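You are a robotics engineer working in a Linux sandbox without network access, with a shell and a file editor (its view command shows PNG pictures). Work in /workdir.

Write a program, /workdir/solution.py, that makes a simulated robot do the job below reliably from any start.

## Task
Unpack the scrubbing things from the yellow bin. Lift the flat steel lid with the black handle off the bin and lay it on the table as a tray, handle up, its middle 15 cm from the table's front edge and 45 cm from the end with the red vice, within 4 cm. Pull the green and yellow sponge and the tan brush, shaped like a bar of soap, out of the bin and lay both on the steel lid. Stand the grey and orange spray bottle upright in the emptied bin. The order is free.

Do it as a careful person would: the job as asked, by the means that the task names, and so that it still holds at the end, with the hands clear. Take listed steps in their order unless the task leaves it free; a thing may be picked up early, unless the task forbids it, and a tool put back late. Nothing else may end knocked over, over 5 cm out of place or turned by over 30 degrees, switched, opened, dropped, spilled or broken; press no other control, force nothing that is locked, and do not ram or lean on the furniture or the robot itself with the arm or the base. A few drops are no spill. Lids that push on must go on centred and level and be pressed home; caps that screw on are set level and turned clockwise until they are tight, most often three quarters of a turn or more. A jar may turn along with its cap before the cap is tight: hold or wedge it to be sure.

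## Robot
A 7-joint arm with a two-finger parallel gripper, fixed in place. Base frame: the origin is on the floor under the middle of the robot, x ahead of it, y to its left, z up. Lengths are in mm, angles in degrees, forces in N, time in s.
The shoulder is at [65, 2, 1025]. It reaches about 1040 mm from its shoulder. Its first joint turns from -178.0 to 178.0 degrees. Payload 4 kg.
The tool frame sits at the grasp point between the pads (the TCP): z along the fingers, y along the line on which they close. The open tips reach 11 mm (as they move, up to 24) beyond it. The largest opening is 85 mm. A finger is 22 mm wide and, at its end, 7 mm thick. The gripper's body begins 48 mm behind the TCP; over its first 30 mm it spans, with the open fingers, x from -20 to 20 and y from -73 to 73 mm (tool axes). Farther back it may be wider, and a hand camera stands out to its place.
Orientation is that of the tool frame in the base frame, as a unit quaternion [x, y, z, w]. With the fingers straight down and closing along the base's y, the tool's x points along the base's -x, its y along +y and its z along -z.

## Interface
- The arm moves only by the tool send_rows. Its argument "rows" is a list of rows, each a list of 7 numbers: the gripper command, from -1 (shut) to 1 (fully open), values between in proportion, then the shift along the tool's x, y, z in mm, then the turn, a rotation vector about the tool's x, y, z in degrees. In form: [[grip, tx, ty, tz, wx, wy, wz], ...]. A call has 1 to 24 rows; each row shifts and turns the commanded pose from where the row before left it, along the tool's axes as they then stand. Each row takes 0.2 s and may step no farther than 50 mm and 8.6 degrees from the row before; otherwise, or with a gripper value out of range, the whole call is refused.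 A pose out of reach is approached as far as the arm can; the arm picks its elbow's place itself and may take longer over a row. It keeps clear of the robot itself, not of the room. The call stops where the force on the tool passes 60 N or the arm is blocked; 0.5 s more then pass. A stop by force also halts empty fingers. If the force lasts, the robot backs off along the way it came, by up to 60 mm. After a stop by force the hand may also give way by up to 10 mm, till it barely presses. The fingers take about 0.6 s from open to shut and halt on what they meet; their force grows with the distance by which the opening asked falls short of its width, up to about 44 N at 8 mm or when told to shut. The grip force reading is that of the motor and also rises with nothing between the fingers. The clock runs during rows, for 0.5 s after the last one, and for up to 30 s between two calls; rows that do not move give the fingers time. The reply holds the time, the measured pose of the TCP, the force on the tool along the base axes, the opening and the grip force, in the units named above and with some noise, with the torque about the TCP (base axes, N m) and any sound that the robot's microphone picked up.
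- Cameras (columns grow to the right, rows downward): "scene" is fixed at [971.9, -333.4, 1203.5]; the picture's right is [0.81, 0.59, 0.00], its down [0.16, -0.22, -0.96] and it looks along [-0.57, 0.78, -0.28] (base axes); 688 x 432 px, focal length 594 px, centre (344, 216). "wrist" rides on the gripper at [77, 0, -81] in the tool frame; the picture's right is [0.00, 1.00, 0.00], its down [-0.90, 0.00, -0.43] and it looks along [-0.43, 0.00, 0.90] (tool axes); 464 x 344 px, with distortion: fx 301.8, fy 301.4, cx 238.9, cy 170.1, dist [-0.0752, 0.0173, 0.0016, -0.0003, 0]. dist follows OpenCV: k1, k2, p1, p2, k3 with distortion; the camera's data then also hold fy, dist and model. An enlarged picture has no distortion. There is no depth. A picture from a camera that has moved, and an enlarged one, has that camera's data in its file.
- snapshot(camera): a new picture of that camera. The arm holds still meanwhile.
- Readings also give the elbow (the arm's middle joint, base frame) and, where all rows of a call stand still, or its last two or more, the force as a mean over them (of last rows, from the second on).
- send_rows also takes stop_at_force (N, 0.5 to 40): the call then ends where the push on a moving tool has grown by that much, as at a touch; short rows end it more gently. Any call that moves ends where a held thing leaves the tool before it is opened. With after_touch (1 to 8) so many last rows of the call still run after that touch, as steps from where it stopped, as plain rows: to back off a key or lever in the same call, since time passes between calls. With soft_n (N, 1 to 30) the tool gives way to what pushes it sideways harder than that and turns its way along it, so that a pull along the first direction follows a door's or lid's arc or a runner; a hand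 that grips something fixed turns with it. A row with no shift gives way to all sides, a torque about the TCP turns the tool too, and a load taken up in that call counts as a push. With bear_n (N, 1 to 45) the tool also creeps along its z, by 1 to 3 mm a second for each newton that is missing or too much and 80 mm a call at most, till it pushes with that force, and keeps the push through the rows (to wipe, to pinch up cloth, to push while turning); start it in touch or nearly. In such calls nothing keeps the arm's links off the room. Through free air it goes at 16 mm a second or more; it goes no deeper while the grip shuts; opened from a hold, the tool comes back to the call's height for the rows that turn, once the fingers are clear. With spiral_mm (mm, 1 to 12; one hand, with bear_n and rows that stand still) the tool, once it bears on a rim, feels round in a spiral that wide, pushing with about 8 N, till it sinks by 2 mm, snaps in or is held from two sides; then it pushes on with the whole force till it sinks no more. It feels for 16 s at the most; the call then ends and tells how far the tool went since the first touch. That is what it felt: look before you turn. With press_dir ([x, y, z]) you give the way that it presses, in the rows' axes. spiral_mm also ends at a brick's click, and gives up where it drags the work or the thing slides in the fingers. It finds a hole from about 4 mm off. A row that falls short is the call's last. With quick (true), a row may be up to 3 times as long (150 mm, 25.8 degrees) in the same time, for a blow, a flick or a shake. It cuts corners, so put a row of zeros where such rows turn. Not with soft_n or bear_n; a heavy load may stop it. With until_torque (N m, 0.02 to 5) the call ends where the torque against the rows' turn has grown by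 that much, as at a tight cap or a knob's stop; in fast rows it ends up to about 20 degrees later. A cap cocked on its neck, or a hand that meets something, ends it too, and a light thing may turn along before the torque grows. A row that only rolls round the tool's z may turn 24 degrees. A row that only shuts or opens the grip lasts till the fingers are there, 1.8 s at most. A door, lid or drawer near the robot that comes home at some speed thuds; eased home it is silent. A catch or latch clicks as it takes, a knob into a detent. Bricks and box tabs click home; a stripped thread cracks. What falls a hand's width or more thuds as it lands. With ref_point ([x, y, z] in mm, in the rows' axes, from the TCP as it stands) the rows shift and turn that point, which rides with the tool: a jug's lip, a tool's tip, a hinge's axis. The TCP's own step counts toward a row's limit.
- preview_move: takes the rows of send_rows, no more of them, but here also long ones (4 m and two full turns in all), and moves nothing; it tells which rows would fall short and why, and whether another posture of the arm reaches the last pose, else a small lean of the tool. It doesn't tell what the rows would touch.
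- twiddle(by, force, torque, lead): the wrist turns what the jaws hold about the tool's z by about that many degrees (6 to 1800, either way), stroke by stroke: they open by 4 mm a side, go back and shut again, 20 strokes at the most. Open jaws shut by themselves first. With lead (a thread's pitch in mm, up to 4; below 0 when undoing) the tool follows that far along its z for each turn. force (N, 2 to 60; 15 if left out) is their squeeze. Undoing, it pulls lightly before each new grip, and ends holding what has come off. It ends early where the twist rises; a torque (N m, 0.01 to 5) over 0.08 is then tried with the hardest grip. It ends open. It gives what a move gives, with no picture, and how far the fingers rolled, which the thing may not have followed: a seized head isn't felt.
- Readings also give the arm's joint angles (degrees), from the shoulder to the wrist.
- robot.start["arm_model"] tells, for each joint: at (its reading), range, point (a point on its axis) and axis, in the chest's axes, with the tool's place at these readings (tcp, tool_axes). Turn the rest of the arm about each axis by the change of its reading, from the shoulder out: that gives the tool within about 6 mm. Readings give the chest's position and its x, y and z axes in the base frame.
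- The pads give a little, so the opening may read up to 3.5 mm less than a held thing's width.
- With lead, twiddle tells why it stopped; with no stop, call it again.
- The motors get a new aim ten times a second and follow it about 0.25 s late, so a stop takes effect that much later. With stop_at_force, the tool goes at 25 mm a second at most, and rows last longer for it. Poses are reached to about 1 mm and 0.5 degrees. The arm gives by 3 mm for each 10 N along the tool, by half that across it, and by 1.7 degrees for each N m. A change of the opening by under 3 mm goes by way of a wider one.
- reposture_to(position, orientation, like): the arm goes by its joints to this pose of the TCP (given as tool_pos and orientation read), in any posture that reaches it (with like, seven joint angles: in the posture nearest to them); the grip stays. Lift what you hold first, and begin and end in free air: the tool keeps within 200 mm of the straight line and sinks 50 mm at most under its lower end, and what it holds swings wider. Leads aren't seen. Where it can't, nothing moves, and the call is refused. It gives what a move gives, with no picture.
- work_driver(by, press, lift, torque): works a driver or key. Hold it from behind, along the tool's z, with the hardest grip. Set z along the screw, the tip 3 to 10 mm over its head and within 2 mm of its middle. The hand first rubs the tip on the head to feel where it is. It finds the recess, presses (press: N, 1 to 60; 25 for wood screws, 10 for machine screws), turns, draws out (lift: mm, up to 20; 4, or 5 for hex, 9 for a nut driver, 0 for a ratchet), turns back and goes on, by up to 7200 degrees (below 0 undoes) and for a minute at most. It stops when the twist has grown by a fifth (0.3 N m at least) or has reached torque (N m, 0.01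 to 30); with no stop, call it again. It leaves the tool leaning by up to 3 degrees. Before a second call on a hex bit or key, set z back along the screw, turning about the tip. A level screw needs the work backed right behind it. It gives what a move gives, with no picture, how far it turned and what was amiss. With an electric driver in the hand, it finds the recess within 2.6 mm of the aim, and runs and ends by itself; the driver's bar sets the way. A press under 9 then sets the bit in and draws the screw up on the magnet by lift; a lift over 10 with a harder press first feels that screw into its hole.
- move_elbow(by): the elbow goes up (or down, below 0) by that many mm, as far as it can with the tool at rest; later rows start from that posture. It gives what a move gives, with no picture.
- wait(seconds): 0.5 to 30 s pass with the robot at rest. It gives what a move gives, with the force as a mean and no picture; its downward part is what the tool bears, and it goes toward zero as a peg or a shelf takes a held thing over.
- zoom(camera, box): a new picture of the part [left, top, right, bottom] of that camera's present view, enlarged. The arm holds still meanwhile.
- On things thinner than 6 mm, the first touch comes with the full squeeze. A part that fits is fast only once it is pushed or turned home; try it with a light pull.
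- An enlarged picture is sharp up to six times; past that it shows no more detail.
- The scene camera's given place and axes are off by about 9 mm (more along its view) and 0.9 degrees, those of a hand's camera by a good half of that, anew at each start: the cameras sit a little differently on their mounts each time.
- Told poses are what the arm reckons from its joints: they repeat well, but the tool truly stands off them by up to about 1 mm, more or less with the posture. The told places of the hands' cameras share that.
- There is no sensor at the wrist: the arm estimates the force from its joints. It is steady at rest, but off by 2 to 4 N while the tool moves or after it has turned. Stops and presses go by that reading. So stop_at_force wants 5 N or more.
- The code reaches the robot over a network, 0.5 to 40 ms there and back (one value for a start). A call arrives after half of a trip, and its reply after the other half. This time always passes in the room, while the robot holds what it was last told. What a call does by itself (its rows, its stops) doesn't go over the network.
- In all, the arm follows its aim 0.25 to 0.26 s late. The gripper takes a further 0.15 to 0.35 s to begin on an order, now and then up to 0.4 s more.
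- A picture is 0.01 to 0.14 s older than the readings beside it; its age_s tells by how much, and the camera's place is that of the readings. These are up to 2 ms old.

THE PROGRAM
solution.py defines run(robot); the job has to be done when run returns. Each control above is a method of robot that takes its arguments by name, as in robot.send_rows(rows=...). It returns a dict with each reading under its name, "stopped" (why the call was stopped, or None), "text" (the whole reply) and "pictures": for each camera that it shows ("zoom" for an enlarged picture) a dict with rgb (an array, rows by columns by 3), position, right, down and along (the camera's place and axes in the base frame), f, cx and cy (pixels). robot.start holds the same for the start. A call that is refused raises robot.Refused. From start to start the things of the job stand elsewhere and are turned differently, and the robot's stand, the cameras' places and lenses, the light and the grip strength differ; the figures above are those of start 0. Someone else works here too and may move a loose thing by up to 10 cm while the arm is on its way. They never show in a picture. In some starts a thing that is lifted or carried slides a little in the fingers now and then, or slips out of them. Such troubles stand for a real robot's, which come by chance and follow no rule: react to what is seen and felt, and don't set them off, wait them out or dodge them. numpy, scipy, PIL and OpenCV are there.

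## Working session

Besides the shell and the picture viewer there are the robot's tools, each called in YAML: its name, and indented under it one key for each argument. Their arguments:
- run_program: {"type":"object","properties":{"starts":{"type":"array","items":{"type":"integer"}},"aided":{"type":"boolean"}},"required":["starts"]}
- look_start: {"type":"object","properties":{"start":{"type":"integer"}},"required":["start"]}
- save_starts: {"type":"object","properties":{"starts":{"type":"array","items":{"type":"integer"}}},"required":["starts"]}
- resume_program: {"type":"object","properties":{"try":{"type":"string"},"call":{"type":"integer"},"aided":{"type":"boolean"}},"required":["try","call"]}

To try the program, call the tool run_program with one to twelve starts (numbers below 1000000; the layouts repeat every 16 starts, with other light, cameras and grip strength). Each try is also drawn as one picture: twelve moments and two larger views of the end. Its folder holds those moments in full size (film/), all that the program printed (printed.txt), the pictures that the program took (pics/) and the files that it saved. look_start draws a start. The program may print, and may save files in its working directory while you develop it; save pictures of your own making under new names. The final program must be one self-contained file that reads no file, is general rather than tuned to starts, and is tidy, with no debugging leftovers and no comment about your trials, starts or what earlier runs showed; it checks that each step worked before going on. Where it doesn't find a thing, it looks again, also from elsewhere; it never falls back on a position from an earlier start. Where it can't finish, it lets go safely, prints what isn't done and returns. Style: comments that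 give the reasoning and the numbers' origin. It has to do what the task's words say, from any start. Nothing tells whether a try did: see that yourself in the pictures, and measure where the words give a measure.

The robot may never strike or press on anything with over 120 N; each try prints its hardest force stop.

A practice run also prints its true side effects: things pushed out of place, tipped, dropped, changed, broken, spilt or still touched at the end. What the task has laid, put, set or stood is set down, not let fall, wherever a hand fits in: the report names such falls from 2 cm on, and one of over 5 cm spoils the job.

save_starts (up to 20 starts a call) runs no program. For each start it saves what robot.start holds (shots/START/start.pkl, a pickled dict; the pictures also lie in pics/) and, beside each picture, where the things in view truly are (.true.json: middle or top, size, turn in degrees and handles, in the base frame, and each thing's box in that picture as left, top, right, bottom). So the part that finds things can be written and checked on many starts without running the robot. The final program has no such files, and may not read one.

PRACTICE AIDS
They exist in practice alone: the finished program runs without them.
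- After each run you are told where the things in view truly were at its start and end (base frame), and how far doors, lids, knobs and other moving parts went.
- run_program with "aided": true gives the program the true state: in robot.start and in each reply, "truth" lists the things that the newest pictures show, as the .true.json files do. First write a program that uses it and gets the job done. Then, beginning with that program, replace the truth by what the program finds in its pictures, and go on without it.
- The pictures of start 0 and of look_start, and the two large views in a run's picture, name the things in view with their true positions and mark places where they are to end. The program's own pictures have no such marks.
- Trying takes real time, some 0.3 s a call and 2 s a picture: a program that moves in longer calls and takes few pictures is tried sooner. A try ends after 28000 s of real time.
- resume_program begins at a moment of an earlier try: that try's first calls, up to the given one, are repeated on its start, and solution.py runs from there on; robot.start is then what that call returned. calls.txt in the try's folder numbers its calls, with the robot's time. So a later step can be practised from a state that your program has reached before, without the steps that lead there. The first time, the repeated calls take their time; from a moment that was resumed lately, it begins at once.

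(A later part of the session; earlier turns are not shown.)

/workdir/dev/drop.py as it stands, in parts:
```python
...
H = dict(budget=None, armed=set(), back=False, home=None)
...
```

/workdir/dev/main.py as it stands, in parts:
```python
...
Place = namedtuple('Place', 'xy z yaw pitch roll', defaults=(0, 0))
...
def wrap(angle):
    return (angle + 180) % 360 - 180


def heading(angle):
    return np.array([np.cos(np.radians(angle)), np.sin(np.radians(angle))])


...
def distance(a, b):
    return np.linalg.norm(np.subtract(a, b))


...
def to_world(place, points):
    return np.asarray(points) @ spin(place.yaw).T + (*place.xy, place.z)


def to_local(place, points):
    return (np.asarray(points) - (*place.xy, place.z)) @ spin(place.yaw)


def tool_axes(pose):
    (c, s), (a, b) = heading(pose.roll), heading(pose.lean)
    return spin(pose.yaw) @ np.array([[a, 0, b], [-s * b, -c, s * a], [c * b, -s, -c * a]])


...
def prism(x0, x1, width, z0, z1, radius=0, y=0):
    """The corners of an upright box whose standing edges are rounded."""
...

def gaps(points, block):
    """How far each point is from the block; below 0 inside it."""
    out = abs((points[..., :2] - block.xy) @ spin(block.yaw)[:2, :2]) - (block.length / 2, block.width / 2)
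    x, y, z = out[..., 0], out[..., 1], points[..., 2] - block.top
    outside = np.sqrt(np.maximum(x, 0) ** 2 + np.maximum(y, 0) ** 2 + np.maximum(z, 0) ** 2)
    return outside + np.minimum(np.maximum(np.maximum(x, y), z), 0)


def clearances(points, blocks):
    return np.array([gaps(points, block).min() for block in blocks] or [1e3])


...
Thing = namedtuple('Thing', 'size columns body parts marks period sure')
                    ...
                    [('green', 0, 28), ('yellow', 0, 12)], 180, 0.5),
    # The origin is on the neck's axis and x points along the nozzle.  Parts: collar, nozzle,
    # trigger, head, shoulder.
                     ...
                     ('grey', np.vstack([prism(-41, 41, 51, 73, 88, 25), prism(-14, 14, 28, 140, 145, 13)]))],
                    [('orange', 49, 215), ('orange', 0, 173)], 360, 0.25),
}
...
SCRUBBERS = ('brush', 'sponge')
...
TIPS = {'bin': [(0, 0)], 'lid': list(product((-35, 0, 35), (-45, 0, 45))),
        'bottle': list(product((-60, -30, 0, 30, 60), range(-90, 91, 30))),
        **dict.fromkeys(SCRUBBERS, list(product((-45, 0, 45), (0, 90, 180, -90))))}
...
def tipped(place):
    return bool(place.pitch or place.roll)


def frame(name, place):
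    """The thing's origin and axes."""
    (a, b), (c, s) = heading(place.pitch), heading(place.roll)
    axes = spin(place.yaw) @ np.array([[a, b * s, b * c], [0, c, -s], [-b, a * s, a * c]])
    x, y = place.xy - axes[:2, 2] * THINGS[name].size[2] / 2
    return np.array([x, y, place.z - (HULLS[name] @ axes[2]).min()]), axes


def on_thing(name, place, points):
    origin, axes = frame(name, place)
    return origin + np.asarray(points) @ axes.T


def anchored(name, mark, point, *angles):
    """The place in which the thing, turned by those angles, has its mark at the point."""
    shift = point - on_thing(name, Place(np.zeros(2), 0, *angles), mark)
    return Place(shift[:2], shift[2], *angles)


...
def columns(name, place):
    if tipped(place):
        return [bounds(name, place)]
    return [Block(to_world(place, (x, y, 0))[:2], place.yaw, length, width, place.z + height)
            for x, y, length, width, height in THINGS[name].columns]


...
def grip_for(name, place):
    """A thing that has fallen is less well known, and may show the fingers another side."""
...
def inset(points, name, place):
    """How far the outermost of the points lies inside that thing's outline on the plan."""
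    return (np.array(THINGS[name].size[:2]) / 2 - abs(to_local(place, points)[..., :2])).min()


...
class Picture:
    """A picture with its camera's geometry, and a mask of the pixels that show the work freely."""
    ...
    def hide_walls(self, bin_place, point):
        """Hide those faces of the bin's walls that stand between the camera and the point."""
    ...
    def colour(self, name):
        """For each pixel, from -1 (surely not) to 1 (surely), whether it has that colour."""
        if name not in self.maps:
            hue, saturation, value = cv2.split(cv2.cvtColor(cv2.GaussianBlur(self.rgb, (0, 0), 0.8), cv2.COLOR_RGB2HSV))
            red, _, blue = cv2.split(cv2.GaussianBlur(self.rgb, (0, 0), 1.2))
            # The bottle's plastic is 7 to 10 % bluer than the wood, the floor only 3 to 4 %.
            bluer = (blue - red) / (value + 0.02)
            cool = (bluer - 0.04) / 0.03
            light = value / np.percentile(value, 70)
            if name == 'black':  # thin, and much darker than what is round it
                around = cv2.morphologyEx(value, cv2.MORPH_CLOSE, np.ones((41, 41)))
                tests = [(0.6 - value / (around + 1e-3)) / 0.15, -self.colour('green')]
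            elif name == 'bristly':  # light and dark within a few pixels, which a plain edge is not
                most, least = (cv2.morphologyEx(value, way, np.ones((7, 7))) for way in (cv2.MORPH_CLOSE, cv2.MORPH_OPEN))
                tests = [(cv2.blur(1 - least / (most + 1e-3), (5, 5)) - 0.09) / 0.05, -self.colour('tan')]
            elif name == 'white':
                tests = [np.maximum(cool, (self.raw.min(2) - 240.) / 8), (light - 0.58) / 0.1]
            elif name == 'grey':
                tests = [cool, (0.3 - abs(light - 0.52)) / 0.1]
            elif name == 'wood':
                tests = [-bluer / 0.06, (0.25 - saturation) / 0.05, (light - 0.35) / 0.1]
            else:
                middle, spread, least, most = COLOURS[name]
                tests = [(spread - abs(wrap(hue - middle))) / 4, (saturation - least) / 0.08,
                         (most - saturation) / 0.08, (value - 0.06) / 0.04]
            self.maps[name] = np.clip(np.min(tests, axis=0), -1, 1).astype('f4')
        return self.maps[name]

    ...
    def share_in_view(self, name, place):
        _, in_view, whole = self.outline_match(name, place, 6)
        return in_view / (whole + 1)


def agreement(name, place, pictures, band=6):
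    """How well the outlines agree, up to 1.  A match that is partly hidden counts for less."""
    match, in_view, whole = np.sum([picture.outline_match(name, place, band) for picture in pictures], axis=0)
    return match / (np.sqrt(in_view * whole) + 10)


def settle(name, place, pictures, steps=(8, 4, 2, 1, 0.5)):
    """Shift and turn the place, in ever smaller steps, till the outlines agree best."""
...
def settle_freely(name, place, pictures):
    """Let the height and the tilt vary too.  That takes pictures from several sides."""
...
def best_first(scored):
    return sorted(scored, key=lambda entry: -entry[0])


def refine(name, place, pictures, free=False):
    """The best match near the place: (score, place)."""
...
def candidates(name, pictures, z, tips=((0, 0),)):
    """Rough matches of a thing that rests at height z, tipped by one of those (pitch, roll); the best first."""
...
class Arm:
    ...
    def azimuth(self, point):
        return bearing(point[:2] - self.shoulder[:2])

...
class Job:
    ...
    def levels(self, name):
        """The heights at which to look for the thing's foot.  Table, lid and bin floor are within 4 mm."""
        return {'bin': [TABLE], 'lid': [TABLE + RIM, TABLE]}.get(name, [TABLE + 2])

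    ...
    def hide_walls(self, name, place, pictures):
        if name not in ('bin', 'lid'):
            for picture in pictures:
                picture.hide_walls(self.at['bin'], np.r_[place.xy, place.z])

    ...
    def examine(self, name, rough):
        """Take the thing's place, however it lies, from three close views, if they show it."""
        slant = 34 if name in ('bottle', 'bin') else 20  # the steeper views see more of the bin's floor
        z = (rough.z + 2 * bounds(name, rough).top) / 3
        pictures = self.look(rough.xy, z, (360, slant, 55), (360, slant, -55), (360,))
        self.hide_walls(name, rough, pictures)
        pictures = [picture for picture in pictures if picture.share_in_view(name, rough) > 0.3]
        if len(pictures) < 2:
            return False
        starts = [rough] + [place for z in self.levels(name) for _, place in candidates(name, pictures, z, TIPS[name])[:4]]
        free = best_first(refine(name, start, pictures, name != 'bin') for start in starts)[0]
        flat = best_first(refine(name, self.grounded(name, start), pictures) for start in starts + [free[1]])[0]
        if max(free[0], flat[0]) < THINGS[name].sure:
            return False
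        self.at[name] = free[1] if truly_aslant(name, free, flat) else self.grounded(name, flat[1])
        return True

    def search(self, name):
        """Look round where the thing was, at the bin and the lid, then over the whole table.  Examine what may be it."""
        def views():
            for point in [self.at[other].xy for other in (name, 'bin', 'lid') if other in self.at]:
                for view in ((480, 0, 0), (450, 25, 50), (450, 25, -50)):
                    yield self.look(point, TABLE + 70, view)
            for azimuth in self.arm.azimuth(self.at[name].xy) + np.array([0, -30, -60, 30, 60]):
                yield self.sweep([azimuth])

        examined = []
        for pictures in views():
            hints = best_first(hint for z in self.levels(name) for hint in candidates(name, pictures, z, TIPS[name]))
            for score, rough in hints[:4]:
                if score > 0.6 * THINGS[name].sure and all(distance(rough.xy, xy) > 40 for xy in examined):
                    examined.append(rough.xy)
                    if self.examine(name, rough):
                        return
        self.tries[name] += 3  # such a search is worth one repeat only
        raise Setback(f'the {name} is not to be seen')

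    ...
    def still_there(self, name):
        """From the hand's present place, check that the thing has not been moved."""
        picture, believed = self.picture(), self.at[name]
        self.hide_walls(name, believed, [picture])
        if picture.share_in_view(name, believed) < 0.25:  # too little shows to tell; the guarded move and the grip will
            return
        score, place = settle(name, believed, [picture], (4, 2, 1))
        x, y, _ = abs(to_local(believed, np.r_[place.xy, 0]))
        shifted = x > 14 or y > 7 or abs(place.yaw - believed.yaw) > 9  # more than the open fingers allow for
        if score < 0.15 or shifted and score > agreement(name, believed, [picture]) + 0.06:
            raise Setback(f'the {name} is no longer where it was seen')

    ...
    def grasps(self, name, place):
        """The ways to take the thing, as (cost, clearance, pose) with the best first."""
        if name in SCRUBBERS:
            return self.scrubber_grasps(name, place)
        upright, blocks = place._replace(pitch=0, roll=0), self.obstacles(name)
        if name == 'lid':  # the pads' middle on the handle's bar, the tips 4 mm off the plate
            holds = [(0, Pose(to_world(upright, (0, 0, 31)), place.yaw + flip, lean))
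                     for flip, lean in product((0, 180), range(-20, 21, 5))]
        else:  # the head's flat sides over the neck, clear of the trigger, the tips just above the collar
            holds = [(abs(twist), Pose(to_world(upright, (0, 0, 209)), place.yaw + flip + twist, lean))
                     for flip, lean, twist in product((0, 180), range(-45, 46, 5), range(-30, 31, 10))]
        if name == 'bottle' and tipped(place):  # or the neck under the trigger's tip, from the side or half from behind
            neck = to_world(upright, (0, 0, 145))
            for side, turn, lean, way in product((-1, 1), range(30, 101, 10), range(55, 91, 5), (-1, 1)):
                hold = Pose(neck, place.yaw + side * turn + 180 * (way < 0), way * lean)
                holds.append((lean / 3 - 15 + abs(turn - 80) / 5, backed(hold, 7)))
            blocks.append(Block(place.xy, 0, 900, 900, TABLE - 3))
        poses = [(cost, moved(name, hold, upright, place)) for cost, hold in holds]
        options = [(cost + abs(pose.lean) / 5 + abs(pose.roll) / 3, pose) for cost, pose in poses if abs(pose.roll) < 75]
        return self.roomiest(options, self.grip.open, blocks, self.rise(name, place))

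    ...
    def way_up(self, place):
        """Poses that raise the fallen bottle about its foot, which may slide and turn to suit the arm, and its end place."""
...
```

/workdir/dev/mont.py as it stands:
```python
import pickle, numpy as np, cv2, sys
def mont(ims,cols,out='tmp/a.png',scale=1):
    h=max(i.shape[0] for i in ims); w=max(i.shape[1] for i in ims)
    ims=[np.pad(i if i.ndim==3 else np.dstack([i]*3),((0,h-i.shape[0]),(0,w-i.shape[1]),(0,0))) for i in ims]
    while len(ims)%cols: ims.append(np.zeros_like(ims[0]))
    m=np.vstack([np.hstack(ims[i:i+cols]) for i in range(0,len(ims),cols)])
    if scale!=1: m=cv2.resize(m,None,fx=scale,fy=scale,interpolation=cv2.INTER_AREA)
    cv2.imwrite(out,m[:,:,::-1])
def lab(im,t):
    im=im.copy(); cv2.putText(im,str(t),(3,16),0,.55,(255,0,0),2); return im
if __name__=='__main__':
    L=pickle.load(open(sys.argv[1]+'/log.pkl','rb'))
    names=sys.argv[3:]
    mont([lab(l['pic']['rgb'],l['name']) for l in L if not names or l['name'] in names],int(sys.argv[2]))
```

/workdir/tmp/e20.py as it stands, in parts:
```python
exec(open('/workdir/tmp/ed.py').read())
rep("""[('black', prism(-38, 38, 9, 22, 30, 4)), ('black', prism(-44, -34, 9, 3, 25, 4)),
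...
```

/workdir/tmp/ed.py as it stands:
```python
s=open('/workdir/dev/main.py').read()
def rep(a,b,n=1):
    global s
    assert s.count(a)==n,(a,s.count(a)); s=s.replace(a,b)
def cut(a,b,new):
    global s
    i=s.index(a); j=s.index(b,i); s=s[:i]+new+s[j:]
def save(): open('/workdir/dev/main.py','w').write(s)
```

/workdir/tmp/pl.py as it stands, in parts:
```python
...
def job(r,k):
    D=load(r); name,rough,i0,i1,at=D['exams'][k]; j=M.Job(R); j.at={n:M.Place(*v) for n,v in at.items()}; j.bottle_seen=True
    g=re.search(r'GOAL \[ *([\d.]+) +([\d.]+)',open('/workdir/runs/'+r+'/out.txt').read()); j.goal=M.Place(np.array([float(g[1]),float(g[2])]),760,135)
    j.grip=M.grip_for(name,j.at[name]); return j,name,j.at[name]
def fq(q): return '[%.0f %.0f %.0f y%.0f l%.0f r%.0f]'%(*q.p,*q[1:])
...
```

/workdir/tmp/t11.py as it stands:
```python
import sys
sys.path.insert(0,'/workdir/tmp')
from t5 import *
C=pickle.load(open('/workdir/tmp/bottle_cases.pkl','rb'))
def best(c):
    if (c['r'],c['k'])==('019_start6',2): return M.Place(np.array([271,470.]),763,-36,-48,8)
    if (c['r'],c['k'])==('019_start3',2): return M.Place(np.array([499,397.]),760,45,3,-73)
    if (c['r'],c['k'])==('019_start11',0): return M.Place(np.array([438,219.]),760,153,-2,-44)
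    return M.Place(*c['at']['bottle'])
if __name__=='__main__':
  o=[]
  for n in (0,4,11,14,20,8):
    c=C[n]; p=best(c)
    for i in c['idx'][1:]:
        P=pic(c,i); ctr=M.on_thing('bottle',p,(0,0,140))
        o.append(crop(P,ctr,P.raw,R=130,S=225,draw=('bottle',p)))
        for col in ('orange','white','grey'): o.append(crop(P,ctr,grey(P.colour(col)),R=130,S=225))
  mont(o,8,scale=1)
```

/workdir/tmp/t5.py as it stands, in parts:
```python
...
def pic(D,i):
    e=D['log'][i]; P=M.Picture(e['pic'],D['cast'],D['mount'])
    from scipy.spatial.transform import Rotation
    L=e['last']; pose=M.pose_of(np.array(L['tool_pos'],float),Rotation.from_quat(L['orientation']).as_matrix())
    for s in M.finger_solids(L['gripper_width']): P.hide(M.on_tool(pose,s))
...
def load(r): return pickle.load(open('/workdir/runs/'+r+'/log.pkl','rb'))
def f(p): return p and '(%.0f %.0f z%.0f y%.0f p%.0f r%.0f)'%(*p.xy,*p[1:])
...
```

View /workdir/tmp/a.png

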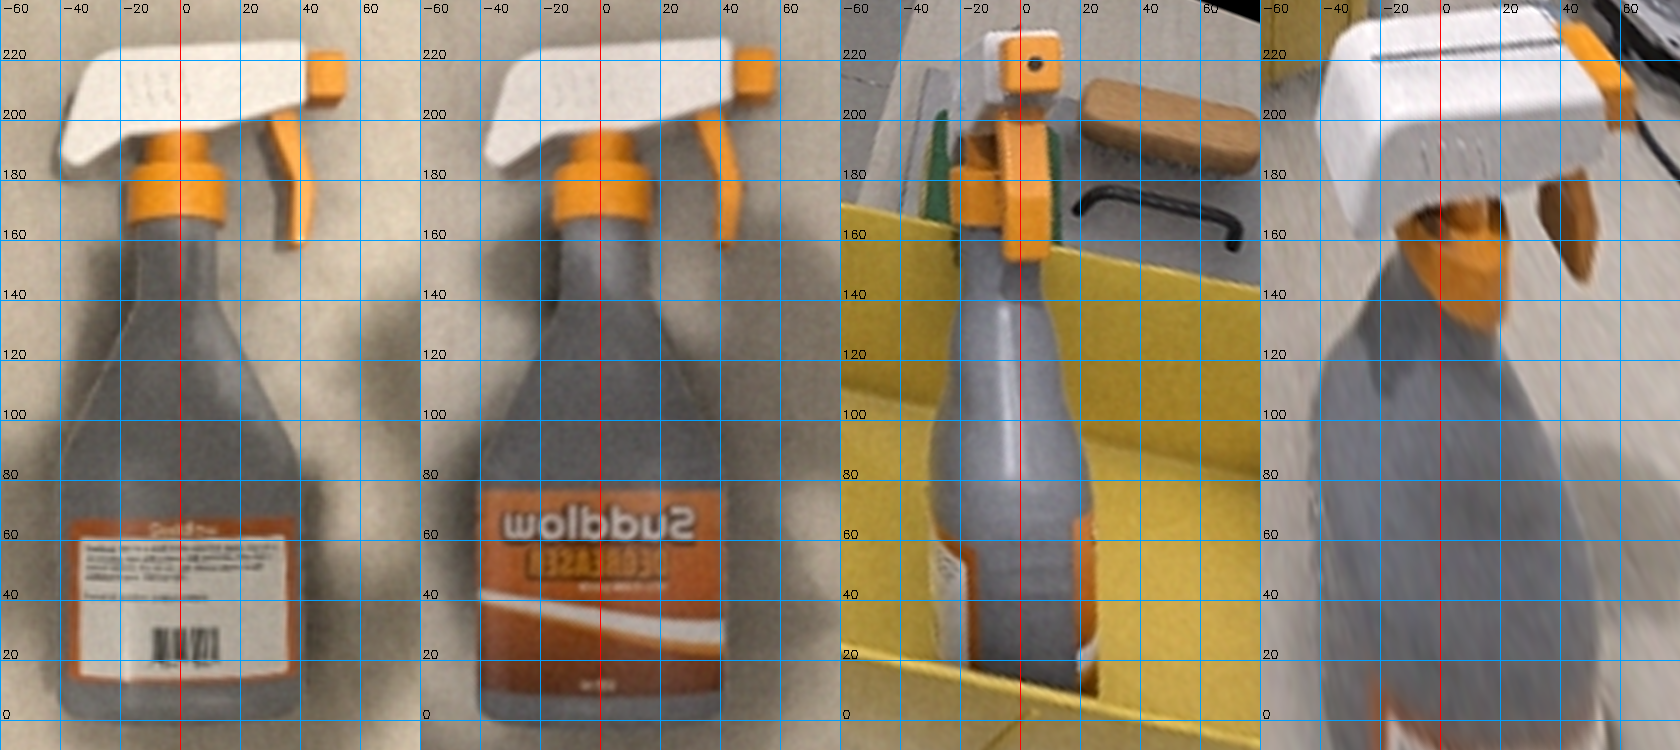

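```bash
cd /workdir; cat > tmp/e21.py <<'EOF'
exec(open('/workdir/tmp/ed.py').read())
rep('''def gaps(points, block):''','''def slab(width, *outline):
    """The corners of a flat solid with that outline in x and z."""
    return np.array([(x, side * width / 2, z) for x, z in outline for side in (-1, 1)])


def gaps(points, block):''')
cut("    # The origin is on the neck's axis and x points along the nozzle.","                    [('orange', 49, 215)","""    # The origin is on the neck's axis and x points along the nozzle.  Parts: collar, stem, nozzle,
    # the trigger's two limbs, head, its tail, neck, shoulder.
    'bottle': Thing((86, 52, 225), [(0, 0, 86, 52, 125), (9, 0, 96, 34, 225)], prism(-43, 43, 52, 0, 88, 25),
                    [('orange', prism(-16, 16, 32, 165, 183, 16)), ('orange', prism(-10, 10, 20, 183, 195, 10)),
                     ('orange', prism(42, 55, 17, 204, 221)),
                     ('orange', slab(13, (30, 201), (37, 202), (44, 178), (39, 178))),
                     ('orange', slab(13, (39, 178), (44, 178), (42, 157), (38, 157))),
                     ('white', slab(23, (-27, 222), (41, 224), (41, 204), (10, 196), (-20, 194))),
                     ('white', slab(23, (-27, 222), (-32, 216), (-39, 186), (-34, 183), (-20, 194))),
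                     ('grey', prism(-13, 13, 26, 138, 165, 13)),
                     ('grey', np.vstack([prism(-40, 40, 50, 72, 88, 24), prism(-14, 14, 28, 137, 138, 14)]))],
""")
save()
EOF
cp dev/main.py dev/main_019.py; python3 tmp/e21.py
cat > tmp/t13.py <<'EOF'
import sys
sys.path.insert(0,'/workdir/tmp')
from t11 import *
orig=M.Picture.colour
def variant(v):
    def colour(self,name):
        if name in('white','grey') and name not in self.maps:
            hue, saturation, value = cv2.split(cv2.cvtColor(cv2.GaussianBlur(self.rgb, (0, 0), 0.8), cv2.COLOR_RGB2HSV))
            red, _, blue = cv2.split(cv2.GaussianBlur(self.rgb, (0, 0), 1.2))
            bluer = (blue - red) / (value + 0.02); cool = (bluer - 0.04) / 0.03; light = value / np.percentile(value, 70)
            if name=='white': t=[np.maximum(cool, (self.raw.min(2) - 240.) / 8), (light - v[0]) / 0.1]
            else: t=[(bluer-v[3])/0.03,(light-v[1])/0.1,(v[2]-light)/0.1,(0.3-saturation)/0.05]
            self.maps[name]=np.clip(np.min(t,axis=0),-1,1).astype('f4')
        return orig(self,name)
    M.Picture.colour=colour
def pics(c,walls,p):
    Ps=[pic(c,i) for i in c['idx']]
    if walls:
        for P in Ps: P.hide_walls(M.Place(*c['at']['bin']),M.on_thing('bottle',p,(0,0,walls)))
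    return Ps
if __name__=='__main__':
  T=[c for c in C if c['near']]
  for c in T: c['p']=M.settle_freely('bottle',best(c),pics(c,0,None))[1]
  pickle.dump([tuple(c['p']) for c in T],open('/workdir/tmp/bottle_poses.pkl','wb'))
  for v,walls in (((.58,.22,.82,.04),0),((.58,.22,9,.04),0),((.58,.22,1.1,.04),0),((.58,.22,1.1,.02),0),((.58,.22,1.1,.0),0),((.58,.22,1.1,.04),110),((.7,.22,1.1,.04),0)):
    variant(v); S=[M.agreement('bottle',c['p'],pics(c,walls,c['p'])) for c in T]
    print(v,walls,'%.2f'%np.mean(S),' '.join('%2.0f'%(100*s) for s in S))
  for c in T: print(c['r'],c['k'],f(c['p']),'err %.0f'%M.distance(M.on_thing('bottle',c['p'],(7,0,112)),c['t']['centre']),c['t']['tilt'],'%.0f'%np.degrees(np.arccos(M.frame('bottle',c['p'])[1][2,2])))
EOF
time python3 tmp/t13.py
```

```text
(0.58, 0.22, 0.82, 0.04) 0 0.46 43 39 47 54 46 46 44 63 45 43 47 48 40 47 39 53 50 47 46 39
(0.58, 0.22, 9, 0.04) 0 0.46 44 36 50 56 43 47 41 65 45 41 49 45 38 50 37 56 45 45 43 43
(0.58, 0.22, 1.1, 0.04) 0 0.47 44 37 50 56 43 47 42 65 45 43 49 47 39 50 39 56 48 46 44 43
(0.58, 0.22, 1.1, 0.02) 0 0.47 44 37 47 57 45 48 43 64 47 44 50 49 40 52 39 53 50 46 44 44
(0.58, 0.22, 1.1, 0.0) 0 0.47 45 38 44 56 45 47 43 59 49 44 51 49 40 52 40 48 51 44 43 45
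(0.58, 0.22, 1.1, 0.04) 110 0.46 35 37 50 56 43 47 42 65 41 43 44 47 39 49 39 56 48 46 44 42
(0.7, 0.22, 1.1, 0.04) 0 0.47 44 37 50 56 44 48 42 65 46 43 49 48 39 50 39 56 49 46 45 43
015_start0 6 (480 312 z776 y7 p-1 r74) err 8 69 74
016_start0 8 (489 409 z761 y-7 p-2 r1) err 4 0 3
016_start0 10 (903 387 z767 y-105 p0 r-92) err 6 90 92
017_start10 0 (491 402 z760 y39 p-1 r-54) err 3 53 54
017_start10 1 (571 317 z760 y38 p0 r0) err 1 0 0
019_start1 0 (411 425 z760 y-153 p0 r19) err 3 20 19
019_start1 1 (431 384 z760 y-155 p0 r0) err 2 0 0
019_start1 2 (622 226 z760 y-155 p2 r-94) err 4 95 94
019_start11 0 (440 217 z760 y152 p-1 r-43) err 2 44 43
019_start11 2 (428 278 z761 y152 p1 r-3) err 6 0 4
019_start11 3 (418 208 z760 y-160 p8 r-54) err 2 54 54
019_start3 0 (593 318 z761 y45 p-2 r20) err 4 22 20
019_start3 1 (524 393 z762 y45 p-1 r2) err 4 0 3
019_start3 2 (498 396 z768 y44 p6 r-76) err 7 74 76
019_start3 5 (526 366 z761 y36 p-2 r-3) err 6 0 3
019_start3 6 (705 85 z760 y43 p-3 r95) err 2 95 95
019_start3 11 (642 178 z760 y72 p1 r-1) err 3 0 1
019_start6 0 (499 341 z760 y42 p0 r0) err 2 0 0
019_start6 1 (475 352 z760 y47 p0 r0) err 3 0 0
019_start6 2 (268 470 z762 y-37 p-48 r13) err 4 47 49
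real	0m45.946s
user	0m48.405s
sys	0m1.344s
```

```bash
cd /workdir; cat > tmp/e22.py <<'EOF'
exec(open('/workdir/tmp/ed.py').read())
rep("tests = [cool, (0.3 - abs(light - 0.52)) / 0.1]","tests = [cool + 0.3, (0.44 - abs(light - 0.66)) / 0.1, (0.3 - saturation) / 0.05]")
rep("""        if name not in ('bin', 'lid'):
            for picture in pictures:
                picture.hide_walls""","""        if name in SCRUBBERS:
            for picture in pictures:
                picture.hide_walls""")
rep("[('orange', 49, 215), ('orange', 0, 173)]","[('orange', 49, 213), ('orange', 0, 176)]")
save()
EOF
python3 tmp/e22.py
cat > tmp/t14.py <<'EOF'
import sys
sys.path.insert(0,'/workdir/tmp')
from t11 import *
T=pickle.load(open('/workdir/tmp/bottle_poses.pkl','rb'))
for c,p in zip([c for c in C if c['near']],T): c['p']=M.Place(*p)
def err(c,p):
    if 'p' not in c: return 999
    pts=[(0,0,0),(49,0,213),(-35,0,200)]
    return np.linalg.norm(M.on_thing('bottle',p,pts)-M.on_thing('bottle',c['p'],pts),axis=1).max()
if __name__=='__main__':
  part=int(sys.argv[1])
  for c in [c for c in C if not c['near'] or c['t']['tilt']>0][part::2]:
    t0=time.time(); H=M.candidates('bottle',[pic(c,c['hint'])],762,M.TIPS['bottle'])[:4]
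    Ps=[pic(c,i) for i in c['idx']]; t1=time.time()
    S=M.candidates('bottle',Ps,762,M.TIPS['bottle'])[:4]; t2=time.time()
    R=[M.refine('bottle',p,Ps,True) for _,p in S]
    print(c['r'][2:],c['k'],'tilt',c['t']['tilt'],'hint',' '.join('%.2f/%.0f'%(s,err(c,p)) for s,p in H[:3]),'| cand',' '.join('%.2f/%.0f'%(s,err(c,p)) for s,p in S),'| fit',' '.join('%.2f/%.0f'%(s,err(c,p)) for s,p in R),'t %.0f %.0f %.0f'%(t1-t0,t2-t1,time.time()-t2),flush=True)
EOF
export OMP_NUM_THREADS=1; python3 tmp/t14.py 0 > tmp/o1.txt & python3 tmp/t14.py 1 > tmp/o2.txt; wait; cat tmp/o1.txt tmp/o2.txt
```

```text
Still running in the background as job /tmp/bash_jobs.1000/9ca4dcdd4b4e (pid 5833).
```

```bash
cd /workdir; cat tmp/o1.txt tmp/o2.txt
```

```text
5_start0 6 tilt 69 hint 0.44/120 0.42/33 0.39/43 | cand 0.26/46 0.22/86 0.22/43 0.22/54 | fit 0.27/47 0.23/84 0.43/22 0.24/67 t 16 57 8
6_start0 10 tilt 90 hint 0.50/10 0.33/29 0.32/91 | cand 0.49/8 0.33/27 0.30/98 0.27/34 | fit 0.50/10 0.50/10 0.31/99 0.50/10 t 16 53 9
9_start1 0 tilt 20 hint 0.39/33 0.26/148 0.26/96 | cand 0.37/31 0.21/64 0.20/38 0.20/97 | fit 0.48/0 0.48/0 0.48/0 0.27/93 t 23 83 8
9_start11 0 tilt 44 hint 0.42/44 0.39/168 0.39/31 | cand 0.16/48 0.14/64 0.14/55 0.13/112 | fit 0.46/1 0.18/67 0.44/26 0.25/95 t 16 56 8
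9_start3 0 tilt 22 hint 0.44/32 0.28/88 0.28/72 | cand 0.27/32 0.24/68 0.21/34 0.20/643 | fit 0.48/2 0.48/7 0.48/2 0.21/646 t 22 62 8
9_start3 6 tilt 95 hint 0.49/14 0.34/41 0.33/47 | cand 0.42/13 0.28/101 0.27/40 0.25/45 | fit 0.56/0 0.35/99 0.56/0 0.56/0 t 20 78 7
9_start6 4 tilt 47 hint 0.26/999 0.23/999 0.21/999 | cand 0.24/999 0.23/999 0.22/999 0.21/999 | fit 0.24/999 0.24/999 0.22/999 0.22/999 t 9 42 4
6_start0 9 tilt 90 hint 0.19/999 0.18/999 0.16/999 | cand 0.19/999 0.17/999 0.16/999 0.15/999 | fit 0.22/999 0.18/999 0.20/999 0.16/999 t 4 21 5
7_start10 0 tilt 53 hint 0.61/17 0.50/40 0.50/25 | cand 0.38/17 0.31/40 0.29/48 0.29/102 | fit 0.57/1 0.57/2 0.57/1 0.35/99 t 16 67 7
9_start1 2 tilt 95 hint 0.53/13 0.41/36 0.35/88 | cand 0.52/11 0.41/35 0.36/99 0.30/45 | fit 0.65/1 0.65/1 0.45/98 0.65/1 t 19 69 8
9_start11 3 tilt 54 hint 0.52/22 0.46/99 0.44/86 | cand 0.32/21 0.24/71 0.23/72 0.23/101 | fit 0.51/4 0.25/68 0.26/75 0.29/94 t 15 69 8
9_start3 2 tilt 74 hint 0.43/47 0.41/55 0.41/74 | cand 0.26/43 0.24/77 0.23/90 0.22/64 | fit 0.33/45 0.30/70 0.25/84 0.26/49 t 21 91 8
9_start6 2 tilt 47 hint 0.34/43 0.31/32 0.29/127 | cand 0.18/53 0.17/31 0.17/122 0.17/43 | fit 0.44/3 0.44/3 0.26/102 0.44/3 t 14 70 6
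9_start6 5 tilt 47 hint 0.33/999 0.26/999 0.25/999 | cand 0.14/999 0.13/999 0.13/999 0.13/999 | fit 0.20/999 0.18/999 0.44/999 0.44/999 t 20 65 9
```

```bash
cd /workdir; pkill -f t14.py; cat > tmp/t15.py <<'EOF'
import sys
sys.path.insert(0,'/workdir/tmp')
from t14 import *
part=int(sys.argv[1])
for c in [c for c in C if c['near'] and c['t']['tilt']>0][part::2]:
    t0=time.time(); Ps=[pic(c,i) for i in c['idx']]
    S=[x for P in Ps for x in M.candidates('bottle',[P],762,M.TIPS['bottle'])[:4]]; t2=time.time()
    R=[M.refine('bottle',p,Ps,True) for _,p in S]; b=M.best_first(R)[0]; b2=M.refine('bottle',b[1],Ps,True)
    print(c['r'][2:],c['k'],'tilt',c['t']['tilt'],'| fit',' '.join('%2.0f/%.0f'%(100*s,err(c,p)) for s,p in R),'| again %.2f/%.0f'%(b2[0],err(c,b2[1])),'t %.0f %.0f'%(t2-t0,time.time()-t2),flush=True)
EOF
export OMP_NUM_THREADS=1; python3 tmp/t15.py 0 > tmp/o1.txt & timeout 570 python3 tmp/t15.py 1 > tmp/o2.txt; cat tmp/o1.txt tmp/o2.txt
```

```text
5_start0 6 tilt 69 | fit 44/3 16/66 16/66 22/556 27/85 43/24 22/92 43/23 43/13 44/7 44/0 43/22 | again 0.44/15 t 57 21
7_start10 0 tilt 53 | fit 57/2 57/1 27/90 57/1 57/2 10/149 57/1 57/1 57/1 57/1 36/99 57/1 | again 0.57/1 t 55 21
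9_start1 2 tilt 95 | fit 65/1 65/0 45/98 65/1 65/0 65/1 45/98 45/98 65/1 65/1 65/1 45/98 | again 0.65/1 t 55 24
9_start11 3 tilt 54 | fit 51/4 29/92 50/4 50/4 24/97 26/77 51/4 50/4 50/4 25/135 18/147 24/52 | again 0.51/4 t 53 23
6_start0 10 tilt 90 | fit 50/10 50/10 31/99 31/98 50/10 50/10 50/10 18/282 50/10 50/10 31/99 50/10 | again 0.50/10 t 47 21
9_start1 0 tilt 20 | fit 48/1 19/180 15/183 22/172 48/0 10/224 15/133 11/244 48/1 11/98  9/169 10/159 | again 0.48/1 t 56 23
9_start11 0 tilt 44 | fit 46/0 46/1 13/145 13/119 46/1 22/40 14/192 15/204 46/1 46/1 16/241 25/102 | again 0.46/0 t 45 26
9_start3 0 tilt 22 | fit 16/128 48/2 12/315 10/570 48/7 16/163 13/130 17/159 48/2 48/2 48/3 23/148 | again 0.48/7 t 51 20
9_start3 6 tilt 95 | fit 56/0 22/79 56/0 56/0 56/0 56/0 56/0 56/0 56/0 56/0 56/0 25/91 | again 0.56/0 t 58 27
```

```bash
cd /workdir; cat > tmp/e23.py <<'EOF'
exec(open('/workdir/tmp/ed.py').read())
rep("""        starts = [rough] + [place for z in self.levels(name) for _, place in candidates(name, pictures, z, TIPS[name])[:4]]
""","""        # Each picture suggests its own starts: a roughly guessed tilt does not fit them all at once.
        starts = [rough] + [place for z, picture in product(self.levels(name), pictures)
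                            for _, place in candidates(name, [picture], z, TIPS[name])[:4]]
""")
rep("('orange', 0, 176)], 360, 0.25)","('orange', 0, 176)], 360, 0.3)")
rep("for score, rough in hints[:4]:\n                if score > 0.6","for score, rough in hints[:3]:\n                if score > 0.7")
rep("""        if picture.share_in_view(name, believed) < 0.25:  # too little shows to tell; the guarded move and the grip will
            return
""","""        # Where too little shows to tell, the guarded move and the grip will.
        if picture.share_in_view(name, believed) < (0.8 if name == 'bottle' and tipped(believed) else 0.25):
            return
""")
save()
EOF
python3 tmp/e23.py; sleep 100; tail -2 tmp/o1.txt; cat > tmp/t16.py <<'EOF'
import sys,glob
sys.path.insert(0,'/workdir/tmp')
from t5 import *
o=[]
for r in ('019_start1','019_start3','019_start11','017_start10'):
    D=load(r)
    for i,e in enumerate(D['log']):
        if 'stand_up' in e['who']:
            k=max(k for k,x in enumerate(D['exams']) if x[3]<=i); p=M.Place(*D['exams'][k][4]['bottle']); P=pic(D,i)
            print(r,i,'share %.2f'%P.share_in_view('bottle',p),'here %.2f'%M.agreement('bottle',p,[P]),'best %.2f'%M.settle('bottle',p,[P],(4,2,1))[0])
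EOF
python3 tmp/t16.py
```

```text
9_start3 2 tilt 74 | fit 29/57 34/44 51/2 51/1 13/84 51/9 51/9 25/78 30/68 30/53 26/82 51/4 | again 0.51/7 t 85 22
9_start6 2 tilt 47 | fit 43/18 18/97 44/3 26/112 44/3 14/261  9/145  8/143 44/3 44/3 25/99 44/3 | again 0.44/2 t 57 19
019_start1 51 share 0.99 here 0.50 best 0.53
019_start1 52 share 1.00 here 0.28 best 0.32
019_start1 117 share 0.96 here 0.10 best 0.19
019_start1 129 share 0.97 here 0.12 best 0.19
019_start1 141 share 0.97 here 0.11 best 0.20
019_start1 153 share 0.97 here 0.12 best 0.19
019_start1 165 share 0.98 here 0.12 best 0.19
019_start3 50 share 0.96 here 0.31 best 0.37
019_start3 51 share 1.00 here 0.37 best 0.44
019_start3 110 share 0.79 here 0.39 best 0.39
019_start3 111 share 1.00 here 0.12 best 0.40
019_start3 154 share 0.94 here 0.18 best 0.38
019_start3 155 share 0.93 here 0.13 best 0.34
019_start3 178 share 0.94 here 0.17 best 0.37
019_start3 179 share 0.93 here 0.12 best 0.33
019_start3 191 share 0.94 here 0.16 best 0.39
019_start3 192 share 0.93 here 0.13 best 0.35
019_start3 204 share 0.94 here 0.17 best 0.37
019_start3 205 share 0.93 here 0.13 best 0.34
019_start11 50 share 1.00 here 0.21 best 0.27
019_start11 51 share 1.00 here 0.08 best 0.23
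019_start11 61 share 1.00 here 0.28 best 0.39
019_start11 62 share 1.00 here 0.15 best 0.42
017_start10 52 share 1.00 here 0.43 best 0.44
017_start10 53 share 0.91 here 0.21 best 0.33
```

```bash
cd /workdir; cat > tmp/e24.py <<'EOF'
exec(open('/workdir/tmp/ed.py').read())
rep("""        # Where too little shows to tell, the guarded move and the grip will.
        if picture.share_in_view(name, believed) < (0.8 if name == 'bottle' and tipped(believed) else 0.25):
""","""        # One close view cannot judge what is mostly hidden or leans; the guarded move and the grip will.
        if picture.share_in_view(name, believed) < 0.25 or tipped(believed) and name not in SCRUBBERS:
""")
save()
EOF
python3 tmp/e24.py
cat > tmp/mc.py <<'EOF'
import sys,glob,json,collections
sys.path.insert(0,'/workdir/tmp')
from pl import *
GO={0:(226,693),1:(155,622),7:(155,622),9:(155,622),2:(191,658),6:(191,658),3:(226,622),8:(226,622),4:(261,658),5:(261,658),10:(155,693),13:(155,693),15:(155,693),11:(120,658),14:(120,658),12:(191,587)}
BIN={0:(484,412,-6-90+90),1:(307,456,-47),2:(447,352,-49),3:(531,370,-135),4:(504,415,-34),5:(498,348,49),6:(325,463,-36),7:(378,322,122),8:(521,261,56),9:(405,330,51),10:(383,399,71),11:(422,289,-128),12:(375,343,-128),13:(435,469,42),14:(348,412,-108)}
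BIN[0]=(487,410,84)
def mk(l):
    j=M.Job(R); j.bottle_seen=True; j.goal=M.Place(np.array(GO[l],float),760,135); b=BIN[l]
    j.at={'bin':M.Place(np.array(b[:2],float),760,b[2]-90),'lid':j.goal}
    j.at['brush']=M.Place(M.to_world(j.goal,(0,-52,0))[:2],763,135); j.at['sponge']=M.Place(M.to_world(j.goal,(-90,25,0))[:2],763,45)
    return j
from scipy.spatial.transform import Rotation as Rot
def place_of(foot,axes,z):
    yaw,pitch,roll=Rot.from_matrix(axes).as_euler('ZYX',degrees=True)
    return M.anchored('bottle',(0,0,0),np.r_[foot,0],yaw,pitch,roll)._replace(z=z)
def skin():
    pts=[]
    for z,a,b in [(0,41,25),(20,43,26),(50,43,26),(80,42,25),(95,37,23),(110,29,20),(125,21,17),(140,14,14),(155,13,13),(170,16,16),(183,16,16),(195,10,10)]:
        pts+=[(a*np.cos(t),b*np.sin(t),z) for t in np.arange(0,6.28,.4)]
    P=np.array(pts).reshape(12,-1,3); P=np.concatenate([P[:-1]+(P[1:]-P[:-1])*s for s in (0,.25,.5,.75)]).reshape(-1,3)
    return np.vstack([P,[(x,y,z) for x in range(-35,56,6) for y in(-12,12) for z in (200,222)]])
SK=skin()
def topple(j,foot,dirn,spin,z):
    walls=M.columns('bin',j.at['bin']); last=None
    for tilt in range(0,92,2):
        ax=Rot.from_rotvec(np.r_[M.heading(dirn+90),0]*tilt,degrees=True).as_matrix()@M.spin(spin)
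        p=place_of(foot,ax,z)
        if M.clearances(M.on_thing('bottle',p,SK),walls).min()<0.5: break
        last=p,tilt
    return last
def sample(rng,kind):
    while True:
        l=rng.choice(list(BIN)); j=mk(l); box=j.at['bin']; dirn=rng.uniform(0,360)
        spin=dirn+rng.choice([90,-90,90,-90,90,-90,0,180])+rng.normal(0,10)
        if kind=='in': foot=M.to_world(box,(rng.uniform(-80,90),rng.uniform(-45,45),0))[:2]
        else: foot=box.xy+rng.uniform(100,320)*M.heading(-40+rng.normal(0,20))
        if kind!='in' and M.inset(np.r_[foot,0],'bin',box)>-20: continue
        if kind=='flat': spin=dirn+rng.choice([90,-90])
        r=topple(j,foot,dirn,spin,764 if kind=='in' else 760)
        if not r or r[1]<20 or (kind=='flat')!=(r[1]>=90): continue
        if kind!='in' and M.to_local(j.goal,np.r_[r[0].xy,0])[1]>120: continue
        j.at['bottle']=r[0]; j.grip=M.grip_for('bottle',r[0]); return l,j,r[0],r[1],dirn
if __name__=='__main__':
  for kind in sys.argv[2:]:
    rng=np.random.default_rng(1); ok=0; N=int(sys.argv[1]); t0=time.time()
    for n in range(N):
        l,j,p,tilt,dirn=sample(rng,kind)
        try: way,end=j.way_up(p); ok+=1
        except M.Setback:
            G=j.grasps('bottle',p); print('  ',kind,n,'L',l,f(p),'tilt',tilt,'dir-az %.0f'%M.wrap(dirn-j.arm.azimuth(p.xy)),'grasps',len(G),sum(g[1]>1 for g in G))
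    print(kind,ok,'/',N,'%.1f s each'%((time.time()-t0)/N))
EOF
export OMP_NUM_THREADS=1; timeout 550 python3 tmp/mc.py 40 in > tmp/o1.txt & timeout 550 python3 tmp/mc.py 30 out flat > tmp/o2.txt; wait; cat tmp/o1.txt tmp/o2.txt
```

```text
   in 1 L 6 (369 474 z764 y125 p9 r51) tilt 52 dir-az -15 grasps 64 0
   in 15 L 8 (625 230 z764 y-99 p-0 r-40) tilt 40 dir-az -31 grasps 80 3
   in 33 L 0 (562 407 z764 y173 p-74 r-7) tilt 74 dir-az -53 grasps 58 0
in 37 / 40 0.2 s each
out 30 / 30 0.5 s each
   flat 0 L 7 (772 172 z760 y-108 p0 r-90) tilt 90 dir-az -31 grasps 0 0
   flat 4 L 4 (846 253 z760 y-87 p0 r-90) tilt 90 dir-az -15 grasps 0 0
   flat 8 L 2 (690 335 z760 y-44 p0 r-90) tilt 90 dir-az 18 grasps 3 0
   flat 16 L 4 (748 222 z760 y90 p0 r90) tilt 90 dir-az -18 grasps 0 0
   flat 19 L 0 (752 343 z760 y133 p-0 r90) tilt 90 dir-az 16 grasps 0 0
   flat 21 L 13 (639 441 z760 y-156 p0 r90) tilt 90 dir-az 77 grasps 8 0
   flat 25 L 0 (766 491 z760 y150 p0 r90) tilt 90 dir-az 25 grasps 0 0
flat 23 / 30 0.3 s each
```

```bash
cd /workdir; cat > tmp/pl4.py <<'EOF'
import sys
sys.path.insert(0,'/workdir/tmp')
from pl import *
j,name,p=job('019_start11',3); print(f(p),f(j.at['bin']),M.to_local(j.at['bin'],M.on_thing(name,p,[(0,0,0),(0,0,145),(0,0,209)])))
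G=j.grasps(name,p); print(len(G))
for c,room,q in G[:8]: print('%.1f %.1f'%(c,room),fq(q))
print(sorted((round(g[1],1) for g in G))[-5:])
j.arm.reaches=lambda q: True
G=j.grasps(name,p); print(len(G),sum(g[1]>1 for g in G))
for c,room,q in [g for g in G if g[1]>1][::8][:14]:
    line=q.p-310*M.tool_axes(q)[:,2]-j.arm.shoulder
    print('%.1f %.1f'%(c,room),fq(q),line,'span %.0f'%np.linalg.norm(line),'rel yaw %.0f'%M.wrap(q.yaw-j.arm.azimuth(q.p)))
EOF
python3 tmp/pl4.py; for s in 1 3 6; do grep -B1 SHORT runs/019_start$s/out.txt | grep -v '^--' | sed -E 's/ F \[[^]]*\] w [0-9.]+ [0-9.]+.*//; s/\] [^]]*\] out of reach.*row [0-9]*: / /' | awk 'NR%2==1{a=$1" "$3; n=substr($1,2)+0} NR%2==0{ if (n>last+3) print a, $0; last=n}' | cut -c1-230; done
```

```text
(416 207 z760 y-159 p7 r-55) (406 260 z760 y136 p0 r0) [[  36.1  -14.    23.1]
 [ -67.5   43.8  106.5]
 [-113.1   69.4  143.3]]
198
39.5 -1.7 [423 182 873 y-69 l0 r7]
39.5 -1.7 [423 182 873 y111 l-0 r-7]
40.0 -1.4 [423 182 873 y111 l-5 r-7]
40.0 -1.4 [423 182 873 y-69 l5 r7]
40.9 -1.1 [423 183 873 y105 l-10 r2]
40.9 -1.1 [423 183 873 y-75 l10 r-2]
42.3 -1.5 [422 181 873 y-63 l1 r15]
42.3 -1.5 [422 181 873 y117 l-1 r-15]
[np.float64(-0.2), np.float64(-0.0), np.float64(-0.0), np.float64(0.2), np.float64(0.2)]
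522 12
64.0 5.9 [438 132 903 y162 l73 r-49] [637.9 -27.3 -62.7] span 642 rel yaw 142
79.9 1.2 [438 132 903 y176 l56 r-53] [627.5 -21.6 -18.9] span 628 rel yaw 157
#216 find/search/examine/examine/look/travel/hmove   SHORT [ 251.3  411.7 1103.1] [-9. 51.  0.] [ 288.1  375.6 1103.2] [10.3 50.7  0.2] [ -90.   -7. -176.  110.   57.   63. -104.]  out of reach, approached as far as the arm can: r
#328 stand_up/take/approach/travel/hmove   SHORT [646.7 173.3 844.9] [115.4  35.    0. ] [606.7 194.  966.5] [62.  25.1  0. ] [ -21.   84. -122.   86.  -92.  -97.  175. joint 7 at its end (1 is at the shoulder); short by 8.0 mm an
#297 stand_up/take/approach/travel/hmove   SHORT [ 468.5  427.4 1003.1] [132.4 -13.7   2.5] [ 457.   402.8 1032.7] [81.5  4.8  0.8] [  19.   71. -117.   61.  -96. -117.  175. joint 6, 7 at its end (1 is at the shoulder); short by 
#329 stand_up/take/approach/travel/hmove   SHORT [ 471.2  428.5 1003.1] [135.3 -13.4   3.3] [ 462.8  395.7 1032.9] [81.1  5.4  1.4] [  18.   72. -118.   61.  -96. -118.  176. joint 6, 7 at its end (1 is at the shoulder); short by 
#537 stand_up/take/approach/travel/hmove   SHORT [730.2  57.6 852.3] [132.4  10.   -0. ] [ 677.4   69.9 1002. ] [40.9 16.2  0.1] [ -24.   76. -117.   66.  -92. -104.  176. joint 7 at its end (1 is at the shoulder); short by 6.0 mm
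#567 find/search/examine/examine/look/travel/hmove   SHORT [621.5 -79.7 987.8] [62.1 51.   0. ] [ 635.   -19.  1071.9] [41.5 38.9  0. ] [ -41.   86. -142.   86.  -88. -103.  176. joint 7 at its end (1 is at the shoulder); short by
#12 find_lid/look/travel/hmove   SHORT [ 256.8  468.5 1234.2] [67.2 18.   0. ] [ 205.3  444.9 1238.7] [73.3 26.4  0.2] [79.  3.  9. 74. -2. 77.  3.]  out of reach, approached as far as the arm can: row 7 (row 7: the arm would meet
#257 find/search/examine/examine/look/travel/hmove   SHORT [ 299.9  396.2 1103.1] [-14.9  51.    0. ] [ 308.5  384.2 1102.2] [-9.6 50.9 -0.4] [ -91.  -19. -175.   94.   51.   78. -110. the arm would meet the robot's body; short by
#359 find/search/examine/examine/look/travel/hmove   SHORT [  83.   427.3 1070.5] [11.6 51.   0. ] [ 196.9  378.5 1070.3] [57.2 51.  -0.2] [ -0. -31. -53. 134. -65.  24.  49. the arm would meet the robot's body; short by 5.0 mm an
#403 find/search/examine/examine/look/travel/hmove   SHORT [ 302.9  234.9 1051.5] [125.2  51.    0. ] [ 296.3  260.  1063. ] [121.7  48.8  -0.2] [   5.   99. -169.  109. -117. -117.  176.]  out of reach, approached as far as the a
#410 find/search/examine/examine/look/travel/hmove   SHORT [  17.4  398.6 1051.5] [-4.8 51.   0. ] [ 186.1  301.6 1051.2] [71.8 50.9  0.2] [-16. -36. -28. 145. -73.  62.  96. the arm would meet the robot's body; short by 11.0 mm a
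#421 find/search/examine/examine/look/travel/hmove   SHORT [  -8.   468.1 1040. ] [ 1.5 51.   0. ] [ 134.9  404.8 1039.2] [63.9 51.2  0.1] [  16.  -17.  -64.  136. -138.   -3.  116. the arm would meet the robot's body; short by 11
#439 find/search/examine/examine/look/travel/hmove   SHORT [   8.3  460.3 1040. ] [22.7 51.   0. ] [ 124.6  434.  1039.6] [67.  51.1 -0.1] [   5.  -14.  -77.  133. -121.   -2.  102. the arm would meet the robot's body; short by 20
#450 find/search/examine/examine/look/travel/hmove   SHORT [ 397.8  423.5 1033.5] [118.5  39.    0. ] [ 347.   442.3 1046.1] [105.5  39.6  -0.1] [  13.   90. -143.   96.  -93. -103.  175. joint 7 at its end (1 is at the shoulder);
```

```bash
cd /workdir; awk '/^EXAM/{n++} n==1' runs/019_start1/out.txt | grep -v ' pic ' | cut -c1-230 | head -32
```

```text
EXAM bottle (418 412 z762 y210 p0 r30) (410 427 z760 y-155 p-0 r18) true (403, 421, 873, 27.0, 20)
  #159 t=379.6 stand_up/take/approach/travel/hmove [386.0, 461.8, 1133.3] F [-0.1, -0.2, 0.8] w 85.3 0.1 [ 86  53  92  37 -44 113  -5]  
  #160 t=381.1 stand_up/take/open_to [386.1, 461.6, 1133.5] F [0.8, -0.2, 1.2] w 54.4 0.1 [ 86  53  92  37 -44 113  -5]  
    still 0.45 [-1.  0.  0.] 1.0
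  #162 t=386.5 stand_up/take/feel/hmove [385.7, 462.6, 1028.3] F [0.0, 0.4, 0.2] w 54.4 0.0 [ 95  59  92  59 -44  98  -1]  
  #163 t=388.2 stand_up/take/feel/hmove [385.9, 462.7, 1002.1] F [-1.3, 1.6, -1.3] w 54.4 0.1 [ 96  61  92  63 -46  95   0]  
    still 0.37 [-2.   1.1  0. ] -2.0
  #165 t=390.6 stand_up/take/feel/hmove [397.1, 454.6, 966.4] F [-0.7, -0.4, 0.1] w 54.4 0.1 [ 96  63  90  68 -47  89   2]  
  #166 t=392.3 stand_up/take/open_to [397.1, 454.4, 967.1] F [-2.4, -0.2, 1.1] w 23.9 31.0 [ 96  63  90  68 -47  90   2]  
      truth degreaser spray [403.0, 421.0, 873.0] -> [403.0, 421.0, 873.0] 26.0 19 rel [  6. -33. -94.]
  #167 t=393.4 stand_up/take/open_to [397.2, 454.3, 967.1] F [-2.4, -0.4, 1.2] w 23.9 30.8 [ 96  63  90  68 -47  90   2]  
  #168 t=394.1 stand_up/hmove [396.9, 454.2, 967.1] F [-1.3, -0.3, 2.4] w 23.9 30.7 [ 96  63  90  68 -47  90   2]  
  #169 t=395.0 stand_up/hmove [399.6, 446.3, 968.9] F [0.2, -1.2, -2.0] w 23.9 30.6 [ 96  62  91  71 -48  88   5]  
      truth degreaser spray [403.0, 421.0, 873.0] -> [404.0, 417.0, 874.0] 26.0 17 rel [  4. -29. -95.]
  #170 t=395.8 stand_up/hmove [404.6, 438.9, 973.5] F [0.0, -2.8, -5.5] w 23.9 31.0 [ 96  60  90  73 -49  88   7]  
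      truth degreaser spray [404.0, 417.0, 874.0] -> [407.0, 414.0, 877.0] 25.0 14 rel [  2. -25. -96.]
  #171 t=396.5 stand_up/hmove [409.5, 427.9, 973.5] F [0.0, 0.8, -4.4] w 23.9 30.8 [ 95  58  90  76 -50  86   9]  
      truth degreaser spray [407.0, 414.0, 877.0] -> [410.0, 406.0, 876.0] 25.0 12 rel [  0. -22. -98.]
  #172 t=397.3 stand_up/hmove [413.5, 417.6, 972.8] F [0.5, 0.2, -4.8] w 23.9 30.6 [ 95  57  89  79 -51  84  12]  
      truth degreaser spray [410.0, 406.0, 876.0] -> [412.0, 400.0, 875.0] 25.0 9 rel [ -2. -18. -98.]
  #173 t=398.0 stand_up/hmove [418.5, 407.2, 973.9] F [-0.5, -2.4, -3.0] w 23.9 30.9 [ 94  55  90  82 -53  83  15]  
      truth degreaser spray [412.0, 400.0, 875.0] -> [415.0, 394.0, 875.0] 26.0 6 rel [ -4. -13. -99.]
  #174 t=398.9 stand_up/hmove [424.0, 397.9, 973.1] F [0.1, -1.4, -4.1] w 23.9 31.1 [ 92  53  89  84 -54  82  18]  
      truth degreaser spray [415.0, 394.0, 875.0] -> [419.0, 390.0, 874.0] 26.0 3 rel [ -5.  -8. -99.]
  #175 t=399.8 stand_up/hmove [428.0, 387.3, 971.9] F [0.7, -0.2, -4.2] w 23.9 30.8 [ 91  52  88  87 -55  81  20]  
      truth degreaser spray [419.0, 390.0, 874.0] -> [420.0, 383.0, 873.0] 25.0 1 rel [ -8.  -4. -99.]
  #176 t=400.7 stand_up/feel/hmove [428.4, 387.5, 971.9] F [-0.4, -1.2, -3.3] w 23.9 30.6 [ 91  52  88  86 -55  81  20] stopped in row 2: the force on the tool changed by as much as was asked; the commanded pose now lies on the ro
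  #177 t=401.8 stand_up/feel/hmove [429.0, 387.6, 972.2] F [0.2, -2.4, -4.6] w 23.9 30.6 [ 90  52  87  86 -55  81  20] stopped in row 2: the force on the tool changed by as much as was asked; the commanded pose now lies on the row
  #178 t=403.5 stand_up/open_to [427.6, 387.2, 972.1] F [-0.2, -1.6, -1.5] w 54.8 0.0 [ 91  52  87  87 -55  81  20]  
      truth degreaser spray [421.0, 383.0, 873.0] -> [422.0, 382.0, 872.0] 25.0 0 rel [  -6.   -5. -100.]
  #179 t=405.8 stand_up/hmove [417.4, 382.0, 1041.0] F [-0.1, -1.3, -1.5] w 54.8 0.1 [ 92  46  91  80 -49  88  17]  
  #180 t=408.9 find/look/travel/hmove [145.4, 577.5, 1130.2] F [1.0, -2.0, -1.3] w 54.8 0.0 [119  40  84  64 -51  90  30]  
```

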